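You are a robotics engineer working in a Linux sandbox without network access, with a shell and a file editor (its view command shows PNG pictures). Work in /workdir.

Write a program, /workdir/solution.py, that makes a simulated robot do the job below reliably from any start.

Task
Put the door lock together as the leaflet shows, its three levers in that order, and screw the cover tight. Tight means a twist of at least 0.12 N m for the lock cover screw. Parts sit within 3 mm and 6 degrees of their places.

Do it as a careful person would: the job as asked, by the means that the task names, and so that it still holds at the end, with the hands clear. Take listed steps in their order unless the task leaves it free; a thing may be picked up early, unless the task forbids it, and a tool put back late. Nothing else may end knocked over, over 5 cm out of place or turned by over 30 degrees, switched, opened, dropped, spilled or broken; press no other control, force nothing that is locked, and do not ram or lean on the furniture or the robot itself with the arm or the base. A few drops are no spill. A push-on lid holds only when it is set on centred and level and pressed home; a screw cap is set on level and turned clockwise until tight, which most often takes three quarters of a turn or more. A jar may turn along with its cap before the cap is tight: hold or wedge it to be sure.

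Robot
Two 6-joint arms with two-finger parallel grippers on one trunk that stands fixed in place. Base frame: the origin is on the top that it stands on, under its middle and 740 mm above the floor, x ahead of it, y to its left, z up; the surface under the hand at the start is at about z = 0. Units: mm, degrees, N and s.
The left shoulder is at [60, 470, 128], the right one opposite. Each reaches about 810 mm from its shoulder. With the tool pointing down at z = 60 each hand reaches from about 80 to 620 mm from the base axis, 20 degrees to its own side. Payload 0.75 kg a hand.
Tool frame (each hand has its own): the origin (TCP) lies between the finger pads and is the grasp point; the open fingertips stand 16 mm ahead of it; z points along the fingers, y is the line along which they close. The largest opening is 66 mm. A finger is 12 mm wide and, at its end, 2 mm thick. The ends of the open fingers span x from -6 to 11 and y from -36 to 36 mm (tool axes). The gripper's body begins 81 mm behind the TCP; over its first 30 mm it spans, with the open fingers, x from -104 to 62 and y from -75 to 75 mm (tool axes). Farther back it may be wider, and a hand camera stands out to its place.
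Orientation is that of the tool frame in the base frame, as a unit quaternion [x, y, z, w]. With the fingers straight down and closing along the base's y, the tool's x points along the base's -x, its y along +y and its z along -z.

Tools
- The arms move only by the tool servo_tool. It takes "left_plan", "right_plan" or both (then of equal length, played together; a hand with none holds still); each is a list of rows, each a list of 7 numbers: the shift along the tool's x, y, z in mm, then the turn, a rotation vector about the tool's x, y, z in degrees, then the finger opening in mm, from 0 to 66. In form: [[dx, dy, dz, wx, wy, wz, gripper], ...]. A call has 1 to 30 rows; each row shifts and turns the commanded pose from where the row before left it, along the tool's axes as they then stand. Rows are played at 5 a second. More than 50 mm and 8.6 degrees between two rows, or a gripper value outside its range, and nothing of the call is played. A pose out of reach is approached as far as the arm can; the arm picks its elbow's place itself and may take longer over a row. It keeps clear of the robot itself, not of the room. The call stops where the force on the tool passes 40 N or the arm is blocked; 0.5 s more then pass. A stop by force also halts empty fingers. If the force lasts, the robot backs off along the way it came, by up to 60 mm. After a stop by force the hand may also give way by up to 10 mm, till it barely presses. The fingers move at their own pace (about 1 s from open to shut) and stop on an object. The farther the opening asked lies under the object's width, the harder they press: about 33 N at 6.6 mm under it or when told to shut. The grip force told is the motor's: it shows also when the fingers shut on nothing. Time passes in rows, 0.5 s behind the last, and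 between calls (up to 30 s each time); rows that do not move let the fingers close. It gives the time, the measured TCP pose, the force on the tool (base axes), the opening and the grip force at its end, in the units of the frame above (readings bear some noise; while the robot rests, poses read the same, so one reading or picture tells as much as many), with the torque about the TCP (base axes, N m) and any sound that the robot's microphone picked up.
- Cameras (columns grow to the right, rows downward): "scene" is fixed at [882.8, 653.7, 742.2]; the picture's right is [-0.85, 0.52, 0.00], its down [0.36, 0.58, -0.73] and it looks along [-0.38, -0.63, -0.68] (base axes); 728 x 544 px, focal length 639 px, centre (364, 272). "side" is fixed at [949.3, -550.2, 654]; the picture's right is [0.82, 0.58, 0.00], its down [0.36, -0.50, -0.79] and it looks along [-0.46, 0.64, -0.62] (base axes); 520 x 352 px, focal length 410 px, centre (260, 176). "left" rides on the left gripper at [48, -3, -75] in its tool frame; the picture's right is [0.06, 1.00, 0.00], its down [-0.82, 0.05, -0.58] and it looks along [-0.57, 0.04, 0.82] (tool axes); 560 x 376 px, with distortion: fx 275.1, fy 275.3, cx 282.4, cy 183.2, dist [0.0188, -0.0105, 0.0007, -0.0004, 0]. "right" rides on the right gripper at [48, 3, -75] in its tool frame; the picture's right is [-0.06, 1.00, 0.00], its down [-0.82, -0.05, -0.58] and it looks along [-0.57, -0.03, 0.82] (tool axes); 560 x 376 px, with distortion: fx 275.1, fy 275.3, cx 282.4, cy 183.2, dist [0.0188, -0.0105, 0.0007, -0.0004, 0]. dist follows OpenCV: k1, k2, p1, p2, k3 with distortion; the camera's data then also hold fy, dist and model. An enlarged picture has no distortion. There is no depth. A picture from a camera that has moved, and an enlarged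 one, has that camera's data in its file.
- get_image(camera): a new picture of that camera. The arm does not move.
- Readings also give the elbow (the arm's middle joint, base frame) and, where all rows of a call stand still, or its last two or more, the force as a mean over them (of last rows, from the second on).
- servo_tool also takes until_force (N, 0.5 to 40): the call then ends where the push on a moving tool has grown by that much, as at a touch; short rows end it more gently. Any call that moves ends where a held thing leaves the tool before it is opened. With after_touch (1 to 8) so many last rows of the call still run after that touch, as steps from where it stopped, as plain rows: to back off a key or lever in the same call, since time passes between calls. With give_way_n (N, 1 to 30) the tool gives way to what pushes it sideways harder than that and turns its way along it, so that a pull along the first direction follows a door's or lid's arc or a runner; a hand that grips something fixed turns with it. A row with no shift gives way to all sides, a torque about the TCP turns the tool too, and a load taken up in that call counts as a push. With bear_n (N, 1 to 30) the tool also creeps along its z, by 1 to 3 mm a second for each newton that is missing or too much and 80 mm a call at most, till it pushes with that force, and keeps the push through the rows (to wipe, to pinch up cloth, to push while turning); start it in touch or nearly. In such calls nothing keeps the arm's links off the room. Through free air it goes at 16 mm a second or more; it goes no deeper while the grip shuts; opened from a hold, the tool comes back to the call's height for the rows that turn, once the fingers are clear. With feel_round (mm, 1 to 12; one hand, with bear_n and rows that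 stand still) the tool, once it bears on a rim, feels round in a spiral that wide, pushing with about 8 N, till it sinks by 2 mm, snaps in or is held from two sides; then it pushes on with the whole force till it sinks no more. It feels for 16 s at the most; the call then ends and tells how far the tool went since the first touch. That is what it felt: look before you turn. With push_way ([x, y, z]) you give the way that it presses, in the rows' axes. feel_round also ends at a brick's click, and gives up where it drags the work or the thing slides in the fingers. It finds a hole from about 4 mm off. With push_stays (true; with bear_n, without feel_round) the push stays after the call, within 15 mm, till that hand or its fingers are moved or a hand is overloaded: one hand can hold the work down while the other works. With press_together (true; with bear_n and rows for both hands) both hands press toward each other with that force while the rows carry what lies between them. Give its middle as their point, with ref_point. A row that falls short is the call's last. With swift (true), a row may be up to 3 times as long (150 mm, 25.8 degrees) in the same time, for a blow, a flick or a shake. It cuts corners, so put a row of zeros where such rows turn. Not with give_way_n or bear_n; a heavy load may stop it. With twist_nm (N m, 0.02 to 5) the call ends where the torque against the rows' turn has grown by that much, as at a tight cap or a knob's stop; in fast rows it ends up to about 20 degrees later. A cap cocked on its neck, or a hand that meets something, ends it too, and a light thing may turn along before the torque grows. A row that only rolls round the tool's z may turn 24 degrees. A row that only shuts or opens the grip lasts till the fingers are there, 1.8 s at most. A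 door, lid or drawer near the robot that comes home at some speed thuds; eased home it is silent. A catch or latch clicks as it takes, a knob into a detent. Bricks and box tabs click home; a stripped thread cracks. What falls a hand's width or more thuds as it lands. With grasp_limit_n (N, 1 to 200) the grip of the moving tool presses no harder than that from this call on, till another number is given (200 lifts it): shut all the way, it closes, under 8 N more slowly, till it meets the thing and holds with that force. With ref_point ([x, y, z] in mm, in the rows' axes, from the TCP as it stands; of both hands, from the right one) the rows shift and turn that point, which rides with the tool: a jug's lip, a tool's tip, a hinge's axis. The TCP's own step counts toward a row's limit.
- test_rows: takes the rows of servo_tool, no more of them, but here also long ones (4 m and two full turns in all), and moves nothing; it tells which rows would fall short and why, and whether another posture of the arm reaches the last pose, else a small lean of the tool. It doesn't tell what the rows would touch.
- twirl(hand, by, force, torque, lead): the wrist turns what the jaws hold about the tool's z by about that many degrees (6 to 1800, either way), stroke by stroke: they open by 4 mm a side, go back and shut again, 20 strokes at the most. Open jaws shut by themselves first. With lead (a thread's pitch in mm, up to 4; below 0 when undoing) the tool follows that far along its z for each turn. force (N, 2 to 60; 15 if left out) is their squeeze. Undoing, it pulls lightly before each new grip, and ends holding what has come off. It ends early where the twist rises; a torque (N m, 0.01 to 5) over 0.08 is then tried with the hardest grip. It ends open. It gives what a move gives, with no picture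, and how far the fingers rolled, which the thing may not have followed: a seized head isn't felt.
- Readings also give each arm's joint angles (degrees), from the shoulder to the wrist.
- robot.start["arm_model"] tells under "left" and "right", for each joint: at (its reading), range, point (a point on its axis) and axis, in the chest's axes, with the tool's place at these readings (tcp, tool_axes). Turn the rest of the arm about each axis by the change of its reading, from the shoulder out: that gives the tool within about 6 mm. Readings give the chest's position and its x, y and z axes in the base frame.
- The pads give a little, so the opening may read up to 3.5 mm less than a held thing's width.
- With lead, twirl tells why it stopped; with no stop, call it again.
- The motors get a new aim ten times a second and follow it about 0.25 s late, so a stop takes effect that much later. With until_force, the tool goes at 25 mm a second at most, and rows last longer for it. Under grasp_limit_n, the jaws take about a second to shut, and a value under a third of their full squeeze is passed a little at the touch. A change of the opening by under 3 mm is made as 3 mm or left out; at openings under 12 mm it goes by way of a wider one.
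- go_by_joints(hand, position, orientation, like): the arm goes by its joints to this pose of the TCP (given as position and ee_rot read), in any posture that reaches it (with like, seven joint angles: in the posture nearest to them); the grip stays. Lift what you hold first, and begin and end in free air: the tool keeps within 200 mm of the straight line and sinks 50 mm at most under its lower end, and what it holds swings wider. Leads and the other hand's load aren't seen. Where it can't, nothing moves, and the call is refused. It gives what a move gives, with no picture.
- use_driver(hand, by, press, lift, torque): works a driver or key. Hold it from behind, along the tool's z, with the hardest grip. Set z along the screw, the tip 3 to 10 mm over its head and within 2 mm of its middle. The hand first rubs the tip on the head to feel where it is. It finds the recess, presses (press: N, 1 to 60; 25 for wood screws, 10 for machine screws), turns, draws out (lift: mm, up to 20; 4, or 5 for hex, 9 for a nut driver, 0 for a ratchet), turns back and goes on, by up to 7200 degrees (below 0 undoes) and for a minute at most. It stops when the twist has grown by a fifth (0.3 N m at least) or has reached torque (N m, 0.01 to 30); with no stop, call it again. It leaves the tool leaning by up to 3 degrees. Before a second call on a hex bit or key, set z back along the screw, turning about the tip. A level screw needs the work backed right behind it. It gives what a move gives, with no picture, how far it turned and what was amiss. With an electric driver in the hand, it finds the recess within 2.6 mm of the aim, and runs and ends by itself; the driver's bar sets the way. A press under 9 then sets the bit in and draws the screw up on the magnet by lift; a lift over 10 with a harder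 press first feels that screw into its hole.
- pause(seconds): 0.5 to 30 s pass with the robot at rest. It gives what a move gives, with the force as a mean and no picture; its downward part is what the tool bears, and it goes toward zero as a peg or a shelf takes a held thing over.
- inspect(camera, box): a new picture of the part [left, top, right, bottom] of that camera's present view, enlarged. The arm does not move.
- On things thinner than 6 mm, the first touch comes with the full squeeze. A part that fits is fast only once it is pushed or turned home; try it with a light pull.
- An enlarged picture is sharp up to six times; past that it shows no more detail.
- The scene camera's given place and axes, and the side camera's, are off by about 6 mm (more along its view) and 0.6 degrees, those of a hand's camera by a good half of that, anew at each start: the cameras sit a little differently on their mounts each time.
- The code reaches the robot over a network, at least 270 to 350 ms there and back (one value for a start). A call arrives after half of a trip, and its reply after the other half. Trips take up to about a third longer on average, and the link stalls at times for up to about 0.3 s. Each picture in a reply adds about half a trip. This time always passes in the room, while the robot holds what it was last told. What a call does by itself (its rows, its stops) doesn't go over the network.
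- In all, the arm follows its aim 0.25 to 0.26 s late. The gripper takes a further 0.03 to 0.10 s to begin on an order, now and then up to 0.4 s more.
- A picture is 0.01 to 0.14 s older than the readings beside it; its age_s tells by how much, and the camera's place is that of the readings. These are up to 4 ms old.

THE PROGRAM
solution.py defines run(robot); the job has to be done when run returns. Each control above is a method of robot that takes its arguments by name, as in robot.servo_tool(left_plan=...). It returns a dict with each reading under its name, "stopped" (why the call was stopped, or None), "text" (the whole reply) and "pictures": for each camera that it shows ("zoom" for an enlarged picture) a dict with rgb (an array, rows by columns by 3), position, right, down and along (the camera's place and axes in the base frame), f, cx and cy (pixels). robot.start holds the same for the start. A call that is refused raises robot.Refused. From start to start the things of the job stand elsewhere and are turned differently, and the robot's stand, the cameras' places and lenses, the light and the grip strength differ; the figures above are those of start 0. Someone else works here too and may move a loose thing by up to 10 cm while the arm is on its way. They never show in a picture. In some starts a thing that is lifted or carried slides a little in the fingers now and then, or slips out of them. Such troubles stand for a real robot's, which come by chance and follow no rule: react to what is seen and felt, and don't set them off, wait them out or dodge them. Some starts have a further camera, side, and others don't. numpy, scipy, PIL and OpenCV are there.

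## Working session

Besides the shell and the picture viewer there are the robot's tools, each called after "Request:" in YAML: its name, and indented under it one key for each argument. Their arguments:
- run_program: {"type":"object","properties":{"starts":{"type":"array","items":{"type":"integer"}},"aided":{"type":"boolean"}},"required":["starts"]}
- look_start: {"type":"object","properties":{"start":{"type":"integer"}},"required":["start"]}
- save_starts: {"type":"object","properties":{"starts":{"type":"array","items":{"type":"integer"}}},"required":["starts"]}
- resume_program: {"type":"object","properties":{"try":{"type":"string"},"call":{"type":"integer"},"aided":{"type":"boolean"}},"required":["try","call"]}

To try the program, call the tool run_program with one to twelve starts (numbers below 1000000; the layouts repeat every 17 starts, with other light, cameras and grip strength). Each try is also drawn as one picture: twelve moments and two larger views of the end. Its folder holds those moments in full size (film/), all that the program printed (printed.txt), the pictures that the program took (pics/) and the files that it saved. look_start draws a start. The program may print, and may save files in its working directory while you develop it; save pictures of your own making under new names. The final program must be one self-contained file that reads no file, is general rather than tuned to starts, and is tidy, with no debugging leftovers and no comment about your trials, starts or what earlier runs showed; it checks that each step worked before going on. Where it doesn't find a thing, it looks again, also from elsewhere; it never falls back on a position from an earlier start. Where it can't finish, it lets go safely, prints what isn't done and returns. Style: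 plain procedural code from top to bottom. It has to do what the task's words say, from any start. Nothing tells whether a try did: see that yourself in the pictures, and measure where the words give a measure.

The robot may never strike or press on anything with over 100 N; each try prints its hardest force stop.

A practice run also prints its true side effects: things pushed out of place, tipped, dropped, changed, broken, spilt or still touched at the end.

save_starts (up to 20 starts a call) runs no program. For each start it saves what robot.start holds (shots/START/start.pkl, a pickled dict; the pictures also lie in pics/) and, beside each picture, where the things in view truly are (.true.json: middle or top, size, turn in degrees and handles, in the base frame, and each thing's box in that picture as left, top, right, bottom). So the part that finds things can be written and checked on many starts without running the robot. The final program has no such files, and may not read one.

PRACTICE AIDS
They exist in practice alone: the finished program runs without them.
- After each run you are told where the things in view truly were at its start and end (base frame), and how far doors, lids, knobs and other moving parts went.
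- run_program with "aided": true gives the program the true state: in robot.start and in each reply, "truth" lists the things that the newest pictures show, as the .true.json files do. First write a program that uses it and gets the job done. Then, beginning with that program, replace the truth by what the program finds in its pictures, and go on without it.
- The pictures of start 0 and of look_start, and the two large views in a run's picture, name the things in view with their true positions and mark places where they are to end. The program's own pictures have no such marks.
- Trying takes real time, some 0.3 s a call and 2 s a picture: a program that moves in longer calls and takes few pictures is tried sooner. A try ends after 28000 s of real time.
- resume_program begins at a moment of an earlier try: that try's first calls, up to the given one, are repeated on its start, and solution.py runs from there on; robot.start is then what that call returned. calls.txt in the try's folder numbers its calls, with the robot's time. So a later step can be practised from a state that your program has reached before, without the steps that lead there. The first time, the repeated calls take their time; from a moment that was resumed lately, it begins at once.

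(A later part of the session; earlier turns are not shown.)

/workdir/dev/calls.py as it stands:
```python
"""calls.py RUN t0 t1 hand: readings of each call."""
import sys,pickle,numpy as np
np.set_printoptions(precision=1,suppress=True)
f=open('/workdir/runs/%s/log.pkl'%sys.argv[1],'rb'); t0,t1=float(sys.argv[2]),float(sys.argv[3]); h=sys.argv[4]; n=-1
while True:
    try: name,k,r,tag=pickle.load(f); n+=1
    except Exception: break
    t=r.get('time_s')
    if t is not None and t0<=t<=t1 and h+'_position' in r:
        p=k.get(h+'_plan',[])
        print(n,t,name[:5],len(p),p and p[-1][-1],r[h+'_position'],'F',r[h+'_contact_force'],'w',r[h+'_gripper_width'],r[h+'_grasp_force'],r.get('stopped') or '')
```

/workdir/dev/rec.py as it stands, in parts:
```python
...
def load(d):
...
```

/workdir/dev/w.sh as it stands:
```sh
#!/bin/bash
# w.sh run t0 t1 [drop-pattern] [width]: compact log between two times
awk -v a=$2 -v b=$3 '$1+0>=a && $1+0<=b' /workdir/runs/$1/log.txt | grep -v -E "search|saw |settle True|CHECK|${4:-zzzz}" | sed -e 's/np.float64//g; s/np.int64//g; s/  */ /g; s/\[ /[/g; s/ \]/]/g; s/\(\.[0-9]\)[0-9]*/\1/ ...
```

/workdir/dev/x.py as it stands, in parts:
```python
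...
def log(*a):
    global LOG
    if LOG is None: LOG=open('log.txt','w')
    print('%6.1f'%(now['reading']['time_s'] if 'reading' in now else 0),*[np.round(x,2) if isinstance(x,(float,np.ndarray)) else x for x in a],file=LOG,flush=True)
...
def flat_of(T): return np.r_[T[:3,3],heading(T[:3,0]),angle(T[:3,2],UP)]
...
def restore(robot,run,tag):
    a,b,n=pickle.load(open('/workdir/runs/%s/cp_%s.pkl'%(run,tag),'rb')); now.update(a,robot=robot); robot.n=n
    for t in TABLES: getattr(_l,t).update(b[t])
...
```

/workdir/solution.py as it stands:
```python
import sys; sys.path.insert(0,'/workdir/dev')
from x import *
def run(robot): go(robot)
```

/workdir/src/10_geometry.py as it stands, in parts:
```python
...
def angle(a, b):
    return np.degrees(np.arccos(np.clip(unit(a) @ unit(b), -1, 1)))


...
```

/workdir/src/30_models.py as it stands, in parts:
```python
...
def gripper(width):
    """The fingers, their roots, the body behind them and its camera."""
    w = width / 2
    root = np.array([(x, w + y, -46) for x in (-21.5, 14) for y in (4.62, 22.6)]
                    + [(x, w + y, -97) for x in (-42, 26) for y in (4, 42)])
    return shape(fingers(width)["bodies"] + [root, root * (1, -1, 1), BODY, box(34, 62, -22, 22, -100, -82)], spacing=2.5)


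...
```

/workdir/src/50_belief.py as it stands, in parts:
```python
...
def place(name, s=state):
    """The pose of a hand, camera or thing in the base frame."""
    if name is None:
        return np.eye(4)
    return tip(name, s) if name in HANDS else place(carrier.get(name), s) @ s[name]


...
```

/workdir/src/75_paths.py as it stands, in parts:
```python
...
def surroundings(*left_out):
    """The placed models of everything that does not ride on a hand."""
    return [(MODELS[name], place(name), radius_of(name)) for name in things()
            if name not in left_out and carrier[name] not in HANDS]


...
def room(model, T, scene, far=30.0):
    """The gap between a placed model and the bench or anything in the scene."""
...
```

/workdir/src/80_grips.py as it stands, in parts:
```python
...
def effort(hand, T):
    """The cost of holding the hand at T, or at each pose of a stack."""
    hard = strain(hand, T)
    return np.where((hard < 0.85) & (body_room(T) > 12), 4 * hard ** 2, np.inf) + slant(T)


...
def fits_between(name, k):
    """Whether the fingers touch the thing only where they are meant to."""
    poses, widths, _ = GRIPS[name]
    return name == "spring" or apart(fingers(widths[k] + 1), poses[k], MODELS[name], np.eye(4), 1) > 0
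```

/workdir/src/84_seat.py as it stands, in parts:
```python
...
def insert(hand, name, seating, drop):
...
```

```bash
cd /workdir; cat > dev/moved.py <<'E'
"""moved.py RUN : when the leaflet and boards moved."""
import sys,pickle,glob,numpy as np
for d in sorted(glob.glob('/workdir/runs/%s*'%sys.argv[1])):
    f=open(d+'/log.pkl','rb'); last={}; seen={}; t=0; out=[]
    while True:
        try: name,k,r,tag=pickle.load(f)
        except Exception: break
        t=r.get('time_s',t)
        for x in r.get('truth',[]):
            if x['name'] in ('lock leaflet','lock parts board','lock cover board'):
                v=np.r_[x['centre'][:2],x['yaw']]; n=x['name'].split()[1][:4]
                if n in last and np.abs(v-last[n]).max()>=2: out.append('%s %d-%d %s'%(n,seen[n],t,(v-last[n]).astype(int).tolist())); last[n]=v
                last.setdefault(n,v); seen[n]=t
    print(d[-11:],' | '.join(out))
E
python dev/moved.py 028; python dev/cp.py 028_start6 1,2,3,4 leaflet,case,parts; python dev/calls.py 028_start6 160 178 right | cut -c1-110
```

```text
/028_start0 
/028_start1 leaf 109-111 [-2, 0, 0]
028_start13 
/028_start2 part 814-815 [3, 3, -1] | cove 1911-2155 [4, 2, 1] | cove 2200-2201 [0, 2, 0]
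/028_start3 leaf 757-759 [-5, 0, 0] | leaf 759-761 [-2, 0, 0] | cove 772-775 [-2, 5, -2] | cove 1452-1456 [-1, 2, 0]
/028_start4 
/028_start5 cove 869-871 [4, 17, 1] | cove 961-962 [1, -4, 0]
/028_start6 leaf 165-168 [-3, 1, 0] | leaf 198-201 [-10, 0, -4] | part 198-201 [-2, -16, 5] | leaf 201-203 [-2, 0, 0] | part 201-203 [0, -3, 1]
start6 1 case -7 2 2 | leaflet -11 1 -0 | parts b -7 3 -0 missing []
start6 2 case -3 5 2 | leaflet 9 2 -0 | parts b 1 24 -0 missing []
start6 3 case -3 4 2 | leaflet 9 2 -0 | parts b 1 24 -0 missing []
start6 4 case -3 4 2 | leaflet 9 1 -0 | parts b 1 24 -0 missing []
113 160.4 servo 1 0.0 [419.4, -28.5, 40.4] F [-0.3, -1.5, 2.7] w 2.7 28.9 
114 162.9 servo 8 0.0 [386.3, -17.9, 38.4] F [7.7, 2.7, -2.6] w 2.7 29.2 
116 165.5 servo 5 0.0 [357.7, -14.4, 38.4] F [6.6, 3.5, -4.1] w 2.7 29.1 
118 168.1 servo 5 0.0 [318.5, -12.1, 40.0] F [6.6, 6.3, -6.7] w 2.7 29.3 
120 170.3 servo 3 0.0 [318.3, -12.7, 40.9] F [3.6, 6.5, -7.3] w 2.7 29.7 
122 172.6 servo 3 0.0 [324.8, -15.4, 42.6] F [1.5, 2.3, -8.8] w 2.7 28.9 
124 174.7 servo 2 0.0 [326.3, -16.5, 42.4] F [0.0, -0.9, -5.0] w 2.7 29.4 
125 176.0 servo 1 18.0 [326.3, -16.0, 42.2] F [0.0, -0.1, 0.3] w 17.9 0.1 
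```

```bash
cd /workdir; dev/w.sh 028_start4 230 262 'zzz|!! (fit_|bring_in|reach)|sink' 110; dev/w.sh 028_start3 642 714 'zzz|!! (fit_|bring_in|reach)|sink' 110; ls runs/028_start4/v0[3-5]*.jpg | tail -12 | head -3; python - <<'E'
import sys; sys.path.insert(0,'/workdir/dev')
from x import *
class R: pass
restore(R(),'028_start4','2')
for n in ('case','follower','parts board'): print(n,flat_of(place(n)),place(n)[:3,0])
T=place('follower'); print(inv(place('case'))@T, inv(place('parts board'))@T)
poses,w,extra=GRIPS['follower']; e=effort('right',T@poses); sc=surroundings('follower')
for k in np.flatnonzero(np.isfinite(e)):
    P=T@poses[k]; print(k,w[k],'%.1f'%e[k],'lean %.0f'%angle(P[:3,2],-UP),'z %.1f'%P[2,3],fits_between('follower',k),'%.1f'%room(gripper(round(w[k])),P,sc,5),end=' | ')
E
```

```text
232 #41 case right True 
232 #42 latch right True 
232 REVIEW latch True [0.4 0.3 0.3 0.2 0.4 -0]
232 ==== 2 fitting the follower real 340
238 best_grip right follower (inf, 0, 66) lean 69 [0. 0. 12.]
238 best_grip right follower (inf, 0, 66) lean 69 [0. 0. 12.]
238 best_grip right follower (inf, 0, 66) lean 69 [0. 0. 12.]
238 best_grip right follower (inf, 0, 66) lean 69 [0. 0. 12.]
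238 LOCATE follower [502.9 -177.9 8.6]
243 ENTER #43 follower right [501.9 -178.1 8.3 32.7 90]
243 best_grip right follower (inf, 0, 66) lean 72 [0. 0. 12.]
243 best_grip right follower (inf, 0, 66) lean 72 [0. 0. 12.]
243 best_grip right follower (inf, 0, 66) lean 72 [0. 0. 12.]
243 best_grip right follower (inf, 0, 66) lean 72 [0. 0. 12.]
243 LOCATE follower [501.9 -178.1 8.3]
260 ENTER #44 follower right [500.3 -179.3 8.2 32.8 90]
260 best_grip right follower (inf, 0, 66) lean 72 [0. 0. 12.]
260 best_grip right follower (inf, 0, 66) lean 72 [0. 0. 12.]
260 best_grip right follower (inf, 0, 66) lean 72 [0. 0. 12.]
260 best_grip right follower (inf, 0, 66) lean 72 [0. 0. 12.]
260 LOCATE follower [500.3 -179.3 8.2]
642 #120 case right True 
642 #121 copper lever right True 
642 REVIEW copper lever True [-0.3 0. -0.2 0.2 0.4 -0.5]
642 ==== 8 checking the parts in the case real 919
652 #122 case right True 
652 #123 latch right True 
652 #124 follower right True 
652 #125 spring right True 
652 #126 copper lever right True 
652 best_grip right follower ((0.1), (173), 31) lean 10 [-0.6 -0.3 8]
658 #127 follower right True 
660 #128 follower right True 
670 grasp right [387.7 -54.5 39.2] F [-2.2 -3. 1.1] M [-0 -0 0] w 14.6 25.1 None
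672 #129 follower right True 
672 seat_plan follower cost 0 drop 0 lean 10
674 #130 follower right True 
674 #131 case right True 
674 at seat follower [-1.2 -1.5 20.5 -0.1 0.1 0.2] ('TRUE', [-1.2, -0.8, 19.4], 'tilt', 1)
677 #132 follower right True 
677 #133 case right True 
677 at seat follower [0.3 -0.6 9.8 0.1 -0.3 0] ('TRUE', [0.6, 0.5, 9.4], 'tilt', 0)
696 #134 follower right True 
696 #135 case right True 
696 at seat follower [0.8 2.2 4.3 8.3 -2.5 3.2] ('TRUE', [0.4, 1.5, 4.4], 'tilt', 8)
699 #136 follower right True 
699 #137 case right True 
699 at seat follower [0.7 -0.6 8.8 -0 -0.2 -0] ('TRUE', [-0.2, -0.7, 8.4], 'tilt', 1)
706 #138 follower right True 
706 #139 case right True 
706 at seat follower [-0.2 0.3 -0.1 0.3 -0 0.3] ('TRUE', [-0.4, 0.3, 0.4], 'tilt', 0)
runs/028_start4/v040.jpg
runs/028_start4/v041.jpg
runs/028_start4/v042.jpg
case [387.36 -74.76  -0.12 -12.72   0.01] [ 0.98 -0.22  0.  ]
follower [ 502.94 -177.99    8.64   33.92   88.92] [ 0.74  0.5  -0.45]
parts board [ 429.97 -289.26   -0.01   87.93    0.01] [0.04 1.   0.  ]
[[  0.61  -0.32  -0.72 135.48]
 [  0.65  -0.31   0.69 -75.25]
 [ -0.45  -0.89   0.02   8.72]
 [  0.     0.     0.     1.  ]] [[  0.53  -0.25   0.81 113.83]
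 [ -0.72   0.38   0.58 -68.91]
 [ -0.45  -0.89   0.02   8.63]
 [  0.     0.     0.     1.  ]]
201 16.1 3.1 lean 42 z 8.9 False -12.5 | 202 16.1 3.1 lean 42 z 7.4 False -13.3 | 203 16.1 3.1 lean 42 z 5.9 False -14.0 | 264 16.1 1.2 lean 39 z 8.9 False -18.4 | 267 16.1 1.5 lean 39 z 8.9 False -6.0 | 268 16.1 1.5 lean 39 z 7.3 False -8.0 | 269 16.1 1.5 lean 39 z 5.8 False -8.9 | 273 16.1 2.6 lean 49 z 8.9 False -12.0 | 274 16.1 2.6 lean 49 z 7.6 False -14.0 | 275 16.1 2.6 lean 49 z 6.2 False -16.0 | 333 16.1 3.4 lean 40 z 8.9 False -8.8 | 334 16.1 3.4 lean 40 z 7.3 False -8.8 | 335 16.1 3.3 lean 40 z 5.8 False -8.8 | 339 16.1 5.1 lean 50 z 8.9 False -15.9 | 1050 16.1 3.1 lean 42 z 8.9 False -12.5 | 1051 16.1 3.1 lean 42 z 7.4 False -13.3 | 1052 16.1 3.1 lean 42 z 5.9 False -14.0 | 1110 16.1 2.6 lean 49 z 8.9 False -12.0 | 1111 16.1 2.6 lean 49 z 7.6 False -14.0 | 1112 16.1 2.6 lean 49 z 6.2 False -16.0 | 1116 16.1 1.5 lean 39 z 8.9 False -6.0 | 1117 16.1 1.5 lean 39 z 7.3 False -8.0 | 1118 16.1 1.5 lean 39 z 5.8 False -8.9 | 1119 16.1 1.2 lean 39 z 8.9 False -18.4 | 1176 16.1 5.1 lean 50 z 8.9 False -15.9 | 1182 16.1 3.4 lean 40 z 8.9 False -8.8 | 1183 16.1 3.4 lean 40 z 7.3 False -8.8 | 1184 16.1 3.3 lean 40 z 5.8 False -8.8 | 
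```

```bash
cd /workdir && wc -c src/*.py
```

```text
  2014 src/10_geometry.py
  4866 src/20_solids.py
 10139 src/30_models.py
  8598 src/40_fit.py
  6892 src/45_search.py
  6049 src/50_belief.py
  6267 src/60_arm.py
  6388 src/70_look.py
  6490 src/72_find.py
  5034 src/75_paths.py
  3167 src/78_locate.py
  7391 src/80_grips.py
  4041 src/82_pick.py
  4715 src/83_regrasp.py
  4492 src/84_seat.py
  6431 src/86_case.py
  4677 src/88_drive.py
  5954 src/90_run.py
103605 total
```

```bash
cd /workdir && cat src/10_geometry.py src/20_solids.py src/30_models.py
```

```text
import contextlib
import functools
import itertools

import cv2
import numpy as np
from numpy.linalg import inv, norm
from scipy import ndimage
from scipy.spatial import ConvexHull, distance
from scipy.spatial.transform import Rotation

# ---------------------------------------------------------------- frames (mm, degrees)


def frame(R=None, p=(0, 0, 0)):
    T = np.eye(4)
    T[:3, 3] = p
    if R is not None:
        T[:3, :3] = R
    return T


def turn(vector):
    return frame(cv2.Rodrigues(np.radians(np.asarray(vector, float)))[0])


def turn_of(T):
    return Rotation.from_matrix(T[:3, :3]).as_rotvec(degrees=True)


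def shift(x, y, z):
    return frame(None, (x, y, z))


def rx(a):
    return turn((a, 0, 0))


def ry(a):
    return turn((0, a, 0))


def rz(a):
    return turn((0, 0, a))


def apply(T, points):
    return np.asarray(points, float) @ T[:3, :3].T + T[:3, 3]


def unit(v):
    v = np.asarray(v, float)
    return v / np.maximum(norm(v, axis=-1, keepdims=True), 1e-12)


def wrap(a):
    return (a + 180) % 360 - 180


def heading(v):
    return np.degrees(np.arctan2(v[1], v[0]))


def angle(a, b):
    return np.degrees(np.arccos(np.clip(unit(a) @ unit(b), -1, 1)))


def nudged(T, step):
    """T shifted by step[:3] and turned about its own origin by step[3:], both in the outer axes."""
    return frame(turn(step[3:])[:3, :3] @ T[:3, :3], T[:3, 3] + step[:3])


def gap(A, B):
    """The step that nudges A into B."""
    return np.r_[B[:3, 3] - A[:3, 3], turn_of(B[:3, :3] @ A[:3, :3].T)]


def near(A, B, mm, degrees):
    step = gap(A, B)
    return norm(step[:3]) <= mm and norm(step[3:]) <= degrees


def swing(a, b):
    """The least turn that takes direction a into direction b."""
    axis = np.cross(unit(a), unit(b))
    if norm(axis) < 1e-9:
        axis = np.cross(unit(a), (0.6, 0.8, 0.01))
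    return turn(unit(axis) * angle(a, b))


def level(T):
    return rz(heading(T[:3, 0])) + shift(*T[:3, 3]) - np.eye(4)


DOWN = ry(180)
UP = np.array([0.0, 0.0, 1.0])

# ---------------------------------------------------------------- shapes as convex solids and their edges


def prism(outline, z0, z1):
    return np.array([(x, y, z) for z in (z0, z1) for x, y in outline], float)


def box(x0, x1, y0, y1, z0, z1):
    return prism([(x0, y0), (x1, y0), (x1, y1), (x0, y1)], z0, z1)


def circle(x, y, r, n=24):
    return [(x + r * np.cos(a), y + r * np.sin(a)) for a in np.arange(n) * 2 * np.pi / n]


def lathe(x, y, *rings, n=24):
    """A convex round body from (radius, height) pairs."""
    return np.array([(*p, z) for r, z in rings for p in circle(x, y, r, n)])


def rod(x, y, r, z0, z1):
    return lathe(x, y, (r, z0), (r, z1))


def rim(outline, z, facing=1):
    """The outline of a hole or mark on a level face."""
    return np.array([(x, y, z) for x, y in outline], float), UP * facing


def planes_of(points):
    equations = ConvexHull(points).equations
    return equations[np.unique(equations.round(4), axis=0, return_index=True)[1]]


def depth_in(solids, points):
    """How deep each point lies in the union of the solids; below zero outside."""
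    return np.max([-(points @ s[:, :3].T + s[:, 3]).max(-1) for s in solids], axis=0)


def shape(bodies, rims=(), spacing=1.5):
    """Solids, and samples along every edge that can show in a picture."""
    corners = np.vstack(list(bodies) + [points for points, _ in rims])
    lines, base = [], 0
    for body in bodies:
        hull = ConvexHull(body)
        for i, neighbours in enumerate(hull.neighbors):
            for k, j in enumerate(neighbours):
                a, b = hull.equations[i, :3], hull.equations[j, :3]
                if i < j and a @ b < 0.9998:
                    lines.append((*(np.delete(hull.simplices[i], k) + base), a, b, True))
        base += len(body)
    for points, facing in rims:
        lines += [(base + i, base + (i + 1) % len(points), facing, facing, False) for i in range(len(points))]
        base += len(points)
    samples = []
    for i, j, a, b, solid in lines:
        n = max(1, round(norm(corners[j] - corners[i]) / spacing))
        samples += [(i, j, (k + 0.5) / n, a, b, solid) for k in range(n)]
    i, j, part, a, b, solid = (np.array(column) for column in zip(*samples))
    along = corners[j] - corners[i]
    points = corners[i] + along * part[:, None]
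    weight = norm(along, axis=1) / np.maximum(1, np.round(norm(along, axis=1) / spacing))
    solids = [planes_of(body) for body in bodies]
    around = np.radians(np.arange(16) * 22.5 + 11)[:, None, None]
    probes = points + 0.1 * (np.cos(around) * a + np.sin(around) * np.cross(unit(along), a))
    filled = (depth_in(solids, probes) > 0).sum(0)
    smooth = solid & ((a * b).sum(1) > 0.85)
    keep = ~solid | (smooth & (filled <= 8)) | (~smooth & (filled != 8) & (filled < 15))
    edges = dict(points=points, along=unit(along), a=a, b=b, smooth=smooth, weight=weight, i=i, j=j, part=part)
    balls = [(body.mean(0), norm(body - body.mean(0), axis=1).max()) for body in bodies]
    return dict({key: value[keep] for key, value in edges.items()}, solids=solids, balls=balls, corners=corners,
                bodies=bodies, boxes=[(body.min(0), body.max(0)) for body in bodies], skin=np.vstack([points[keep], corners]))


def apart(one, one_pose, two, two_pose, far=30.0):
    """The gap between two placed models, below zero where they overlap, and no more than far."""
    relative = inv(one_pose) @ two_pose
    for model, other, T in ((one, two, relative), (two, one, inv(relative))):
        points = apply(T, other["skin"])
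        low, high = model["corners"].min(0), model["corners"].max(0)
        points = points[((points > low - max(far, 0)) & (points < high + max(far, 0))).all(1)]
        for planes, (low, high) in zip(model["solids"], model["boxes"]) if len(points) else ():
            close = points[((points > low - max(far, 0)) & (points < high + max(far, 0))).all(1)]
            if len(close):
                far = min(far, (close @ planes[:, :3].T + planes[:, 3]).max(1).min())
    return far


def hidden(model, points, eye, grown=-0.06):
    """Which points the model hides from the eye; all in the model's frame."""
    rays = eye - points
    lengths = np.maximum((rays * rays).sum(1), 1e-9)
    out = np.zeros(len(points), bool)
    for planes, (middle, radius) in zip(model["solids"], model["balls"]):
        t = np.clip(((middle - points) * rays).sum(1) / lengths, 0, 1)
        close = np.flatnonzero(~out & (norm(points + t[:, None] * rays - middle, axis=1) < radius + max(grown, 0)))
        if len(close):
            rate = rays[close] @ planes[:, :3].T
            rate[np.abs(rate) < 1e-9] = 1e-9
            t = (grown - points[close] @ planes[:, :3].T - planes[:, 3]) / rate
            out[close] = np.where(rate < 0, t, 0).max(1).clip(0) < np.where(rate > 0, t, 1).min(1).clip(None, 1)
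    return out

# ---------------------------------------------------------------- the things of the job

FLOOR, WALL, PITCH = 28.0, 43.6, 3.44
SCREW_HOLES = [(-32, 2), (54, -12)]
PINS = [(-52, 2), (20, -26)]
BODY = box(-108, 59, -75, 75, -160, -97)


def mirrored(half):
    return half + [(x, -y) for x, y in half[::-1]]


def oblong(x0, x1, y0, y1):
    return [(x0, y0), (x1, y0), (x1, y1), (x0, y1)]


def case_shape():
    bodies = [box(-95, 95, -70, 70, 3.9, 23.5), box(-73, 73, -47, 47, 23.5, FLOOR), rod(2, 2, 10.5, FLOOR, 32.6),
              lathe(5.5, 15.5, (1.55, FLOOR), (1.55, 36.3), (0.95, 37.8)), box(52.1, 56.1, 20, 34, FLOOR, 40.3)]
    bodies += [box(*plan, FLOOR, WALL) for plan in ((-73, 73, -47, -44), (-73, 73, 44, 47), (70, 73, -47, 47),
                                                    (-73, -70, 35.9, 47), (-73, -70, -14.2, 18.2), (-73, -70, -47, -37.9))]
    bodies += [box(8, 15.2, y, y + 3, FLOOR, 32.5) for y in (19.5, 31.5)]
    bodies += [box(30, 46, y, y + 2, FLOOR, 33.5) for y in (19.3, 32.9)]
    bodies += [rod(x, y, 5.7, FLOOR, 43.8) for x, y in SCREW_HOLES]
    bodies += [lathe(x, y, (2.45, FLOOR), (2.45, 47.6), (1.3, 50)) for x, y in PINS]
    return shape(bodies, [rim(circle(x, y, 2.1), 43.8) for x, y in SCREW_HOLES] + [rim(circle(2, 2, 7.3), 32.6)])


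def latch_shape():
    head = np.array([(x, y, z) for y in (-8, 8) for x, z in ((-54, 0), (-26, 0), (-26, 12.2), (-42.8, 12.2), (-54, 2.1))])
    return shape([head, box(-27, 49, -4.05, 4.05, 0, 9.3), box(48, 54, -18, 5, 0, 9)], spacing=1)


def bolt_shape():
    return shape([box(-58, -30.5, -10.9, 10.9, 0, 12.5), box(-31.5, 58, -11.05, 11.05, 0, 3),
                  lathe(4.1, 0, (1.8, 1), (1.8, 12.8), (0.95, 15))], [rim(oblong(30, 49, -2.9, 2.9), 3)], spacing=1)


def lever_shape(gate):
    nose = [(25 + 8.1 * np.cos(a), 8.1 * np.sin(a)) for a in np.radians([90, 60, 30, 1])]
    outline = mirrored([(-33, 6.4), (-31.9, 9), (-29.3, 10.1), (5.1, 10.1)] + nose)
    sides = [[(-20.15, 4.35 * s), (-13.85, 4.35 * s), (-13.85, gate + 2 * s), (-4.15, gate + 2 * s), (-4.15, 4.35 * s),
              (2.15, 4.35 * s)][::s] for s in (1, -1)]
    marks = [rim(mark, z, facing) for mark in (sides[0] + sides[1], circle(25, 0, 2.85)) for z, facing in ((3, 1), (0, -1))]
    return shape([prism(outline, 0, 3)], marks, spacing=1)


def follower_shape():
    arms = mirrored([(16, 1.5), (15.2, 2.1), (6, 4.2), (-6, 4.2), (-15.2, 2.1), (-16, 1.5)])
    square = oblong(-3.85, 3.85, -3.85, 3.85)
    return shape([rod(0, 0, 8.05, 5.1, 15.2), rod(0, 0, 7.05, 0, 6), prism(arms, 5.4, 10.25)],
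                 [rim(square, 15.2), rim(square, 0, -1)], spacing=0.7)


def spring_shape(turns=8, radius=4.25, wire=0.65):
    """A cylinder as an obstacle, and the outline of the coiled wire as edges."""
    model = shape([apply(ry(90), rod(0, 0, 5, -14, 14))])
    part = np.linspace(-0.5, 0.5, int(turns * 24))
    phase = 2 * np.pi * turns * part
    out = np.column_stack([0 * phase, np.cos(phase), np.sin(phase)])
    line = out * radius + np.outer(part, (turns * PITCH, 0, 0))
    along = unit(np.gradient(line, axis=0))
    around = [np.concatenate([np.cos(a) * out + np.sin(a) * np.cross(along, out) for a in np.radians(np.arange(12) * 30 + k)])
              for k in (0, -15, 15)]
    count = len(around[0])
    return dict(model, points=np.tile(line, (12, 1)) + wire * around[0], along=np.tile(along, (12, 1)), a=around[1],
                b=around[2], smooth=np.ones(count, bool), weight=np.full(count, 1.1), balls=[], run=np.tile(line[:, 0], 12),
                clarity=0.72)


def cover_shape():
    outline = [(x * a, y * b) for x, y in ((73, 44.1), (72.1, 46.2), (70.1, 47.1)) for a in (1, -1) for b in (1, -1)]
    holes = [rim(circle(x, y, 2.83), 2.4) for x, y in SCREW_HOLES + PINS]
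    model = shape([prism(outline, 0, 2.4), rod(2, 2, 11.1, 1, 14)], holes + [rim(circle(2, 2, 5.95), 14)])
    return dict(model, weight=model["weight"] * np.where(model["i"] < len(np.vstack(model["bodies"])), 1, 2.5))


def screw_shape():
    return shape([lathe(0, 0, (4.5, 9.9), (4.5, 13), (3.5, 14)), lathe(0, 0, (1.5, 0), (2.3, 1.15), (2.3, 10.4))],
                 [rim(circle(0, 0, 2.95), 14)], spacing=0.5)


def oval(r):
    around = np.array(circle(0, 0, 1, 28))
    return np.sign(around) * np.abs(around) ** 0.75 * (r, 0.935 * r)


def driver_shape():
    grip = [(13.3, 54.7), (16.6, 64.6), (17.2, 76), (17.2, 88), (15.7, 91), (12, 93.3), (6, 94.6), (1, 95)]
    bodies = [np.array([(x, y, z) for r, z in rings for x, y in oval(r)])
              for rings in (grip, [(12.8, 43.7), (14.1, 45.2), (13.3, 54.7)])]
    return shape(bodies + [lathe(0, 0, (0.6, 0), (3, 5), (3, 45))], [rim(oval(17.3), 87.5)], spacing=1)


def board_shape(bodies, rims):
    """Both boards have one outline, so what stands on them counts for more."""
    model = shape([box(-105, 105, -135, 135, 0, 9)] + bodies, rims, spacing=2)
    return dict(model, weight=model["weight"] * np.where(model["i"] < 8, 0.6, 1.6))


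def parts_board_shape():
    bodies = [rod(55, -30, 12, 1, 13.5)] + [box(-66, -40, y - 3, y + 3, 1, 17) for y in (-15, -60, -105)]
    bodies += [box(x - 4, x + 4, 33.3, 46.7, 1, 17) for x in (-45, 45)]
    bodies += [box(45, 65, y, y + 7, 1, 11) for y in (-107, -90)]
    return board_shape(bodies, [rim(circle(55, -30, 7.5), 13.5)])


def tool_board_shape():
    bodies = [box(-85, 5, 60, 90, 1, 25), box(35, 85, 50, 100, 1, 45)]
    bodies += [box(x - 4, x + 4, -95, -25, 1, 17) for x in (-50, 50)]
    return board_shape(bodies, [rim(circle(x, 75, 2.8), 25) for x in (-65, -15)])


def leaflet_shape():
    """A stand whose sloping front is all that shows plainly; its ends tell where it is along the bench."""
    model = shape([np.array([(x, y, z) for x in (-210, 210) for y, z in ((-96, 0), (96, 0), (53.5, 265))], float)], spacing=4)
    front = (model["a"][:, 1] < -0.5) | (model["b"][:, 1] < -0.5)
    return dict(model, weight=model["weight"] * np.where(front, 3 - 2 * np.abs(model["along"][:, 0]), 0.01))


@functools.cache
def fingers(width):
    """Both fingers in the frame between their tips."""
    w = width / 2
    finger = np.array([(x, w + y, 0) for x in (-5, 5) for y in (0, 1.62)]
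                      + [(x, w + y, -46) for x in (-21.5, 14) for y in (4.62, 22.6)])
    model = shape([finger, finger * (1, -1, 1)], spacing=0.6)
    low = model["points"][:, 2] > -41
    model.update({key: model[key][low] for key in ("points", "along", "a", "b", "smooth", "weight")})
    return model


@functools.cache
def gripper(width):
    """The fingers, their roots, the body behind them and its camera."""
    w = width / 2
    root = np.array([(x, w + y, -46) for x in (-21.5, 14) for y in (4.62, 22.6)]
                    + [(x, w + y, -97) for x in (-42, 26) for y in (4, 42)])
    return shape(fingers(width)["bodies"] + [root, root * (1, -1, 1), BODY, box(34, 62, -22, 22, -100, -82)], spacing=2.5)


FURNITURE = ["case", "parts board", "tool board", "leaflet"]
LEVERS = ["brass lever", "blued lever", "copper lever"]
SCREWS = ["first screw", "second screw"]
MODELS = {"case": case_shape(), "latch": latch_shape(), "follower": follower_shape(), "spring": spring_shape(),
          "dead bolt": bolt_shape(), "cover": cover_shape(), "driver": driver_shape(), "leaflet": leaflet_shape(),
          "parts board": parts_board_shape(), "tool board": tool_board_shape(),
          **dict(zip(LEVERS, map(lever_shape, (0, 2.2, -2.2)))), **dict.fromkeys(SCREWS, screw_shape())}
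LONG_COIL = spring_shape(13)
MIDDLES = {name: (model["corners"].min(0) + model["corners"].max(0)) / 2 for name, model in MODELS.items()}
SIZES = {name: norm(model["corners"] - MIDDLES[name], axis=1).max() for name, model in MODELS.items()}


def dots(xs, ys, z):
    return np.array([(x, y, z) for x in np.atleast_1d(xs) for y in np.atleast_1d(ys)], float)


def fence(x, y, z):
    return np.vstack([dots(np.linspace(-x, x, 5), (-y, y), z), dots((-x, x), np.linspace(-y, y, 5)[1:-1], z)])


BOARD_PAINT = [("wood", np.vstack([fence(96, 126, 9), fence(50, 65, 9)])), ("grey", fence(117, 147, 0))]
PAINT = {
    "case": [("wood", fence(86, 61, 23.5)), ("grey", fence(58, 34, FLOOR))],
    "parts board": BOARD_PAINT, "tool board": BOARD_PAINT,
    "leaflet": [("grey", dots(np.linspace(-190, 190, 5), -110, 0))],
    "driver": [("brass", dots((-4, 4), (-4, 4), 92)), ("grey", dots((-4, 4), (-4, 4), 70)), ("brass", dots((-4, 4), 0, 47))],
    "cover": [("brass", dots((-4, 8), (-4, 8), 14)), ("grey", fence(64, 38, 2.4))],
    "latch": [("brass", dots(np.arange(-45, 52, 8), 0, 6)), ("not brass", dots((-15, 10, 35), (-16, 16), 5))],
    "dead bolt": [("brass", dots((-52, -37), (-6, 0, 6), 8)), ("grey", dots((-14, -4, 14, 24, 54), (-6, 6), 3))],
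    "follower": [("brass", np.vstack([dots((-11, -5, 5, 11), 0, 8), dots(0, (-5, 5), 8)])), ("not brass", fence(21, 19, 8))],
    "spring": [("steel", dots((-10, -5, 0, 5, 10), 0, 0))],
    **dict.fromkeys(SCREWS, [("steel", np.vstack([dots(0, 0, z) for z in (1, 3, 5, 7, 9)] + [dots((-2, 2), (-2, 2), 12)]))]),
    **{name: [(colour, np.vstack([dots((-28, -24, 7, 12, 17), (-4, 4), 3), dots((-15, -5), (-7, 7), 3)])),
              ("not " + colour, dots((-20, 0, 20), (-17, 17), 3))] for name, colour in zip(LEVERS, ("brass", "blue", "copper"))}}


def tilts(rolls, pitches=(0,)):
    return [ry(pitch) @ rx(roll) for roll in rolls for pitch in pitches]


# The likely and the less likely ways in which a thing may lie.
ATTITUDES = {
    "latch": (tilts([0]), tilts(range(0, 360, 45), (-12, 0, 12))),
    "dead bolt": (tilts([0]), tilts((0, 22, -22, 45, -45, 90, -90, 180), (-12, 0, 12))),
    "follower": (tilts([0, 180]), tilts(range(0, 360, 30), (0, 25, 50, 80))),
    "spring": (tilts(range(0, 360, 90)), tilts(range(0, 360, 90), (20, 45, 90))),
    "cover": (tilts([0]), tilts((-9, 0, 9), (-9, 0, 9))),
    **dict.fromkeys(SCREWS, (tilts([76, 180]), tilts((0, 30, 55, 100, 125, 150)))),
    **dict.fromkeys(LEVERS, (tilts([0]), tilts(range(0, 360, 45), (-14, 0, 14)))),
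    "driver": ([rx(98) @ rz(spin) for spin in (0, 90)], tilts((70, 85, 110, 125, 180))),
    **dict.fromkeys(FURNITURE, (tilts([0]),))}
```

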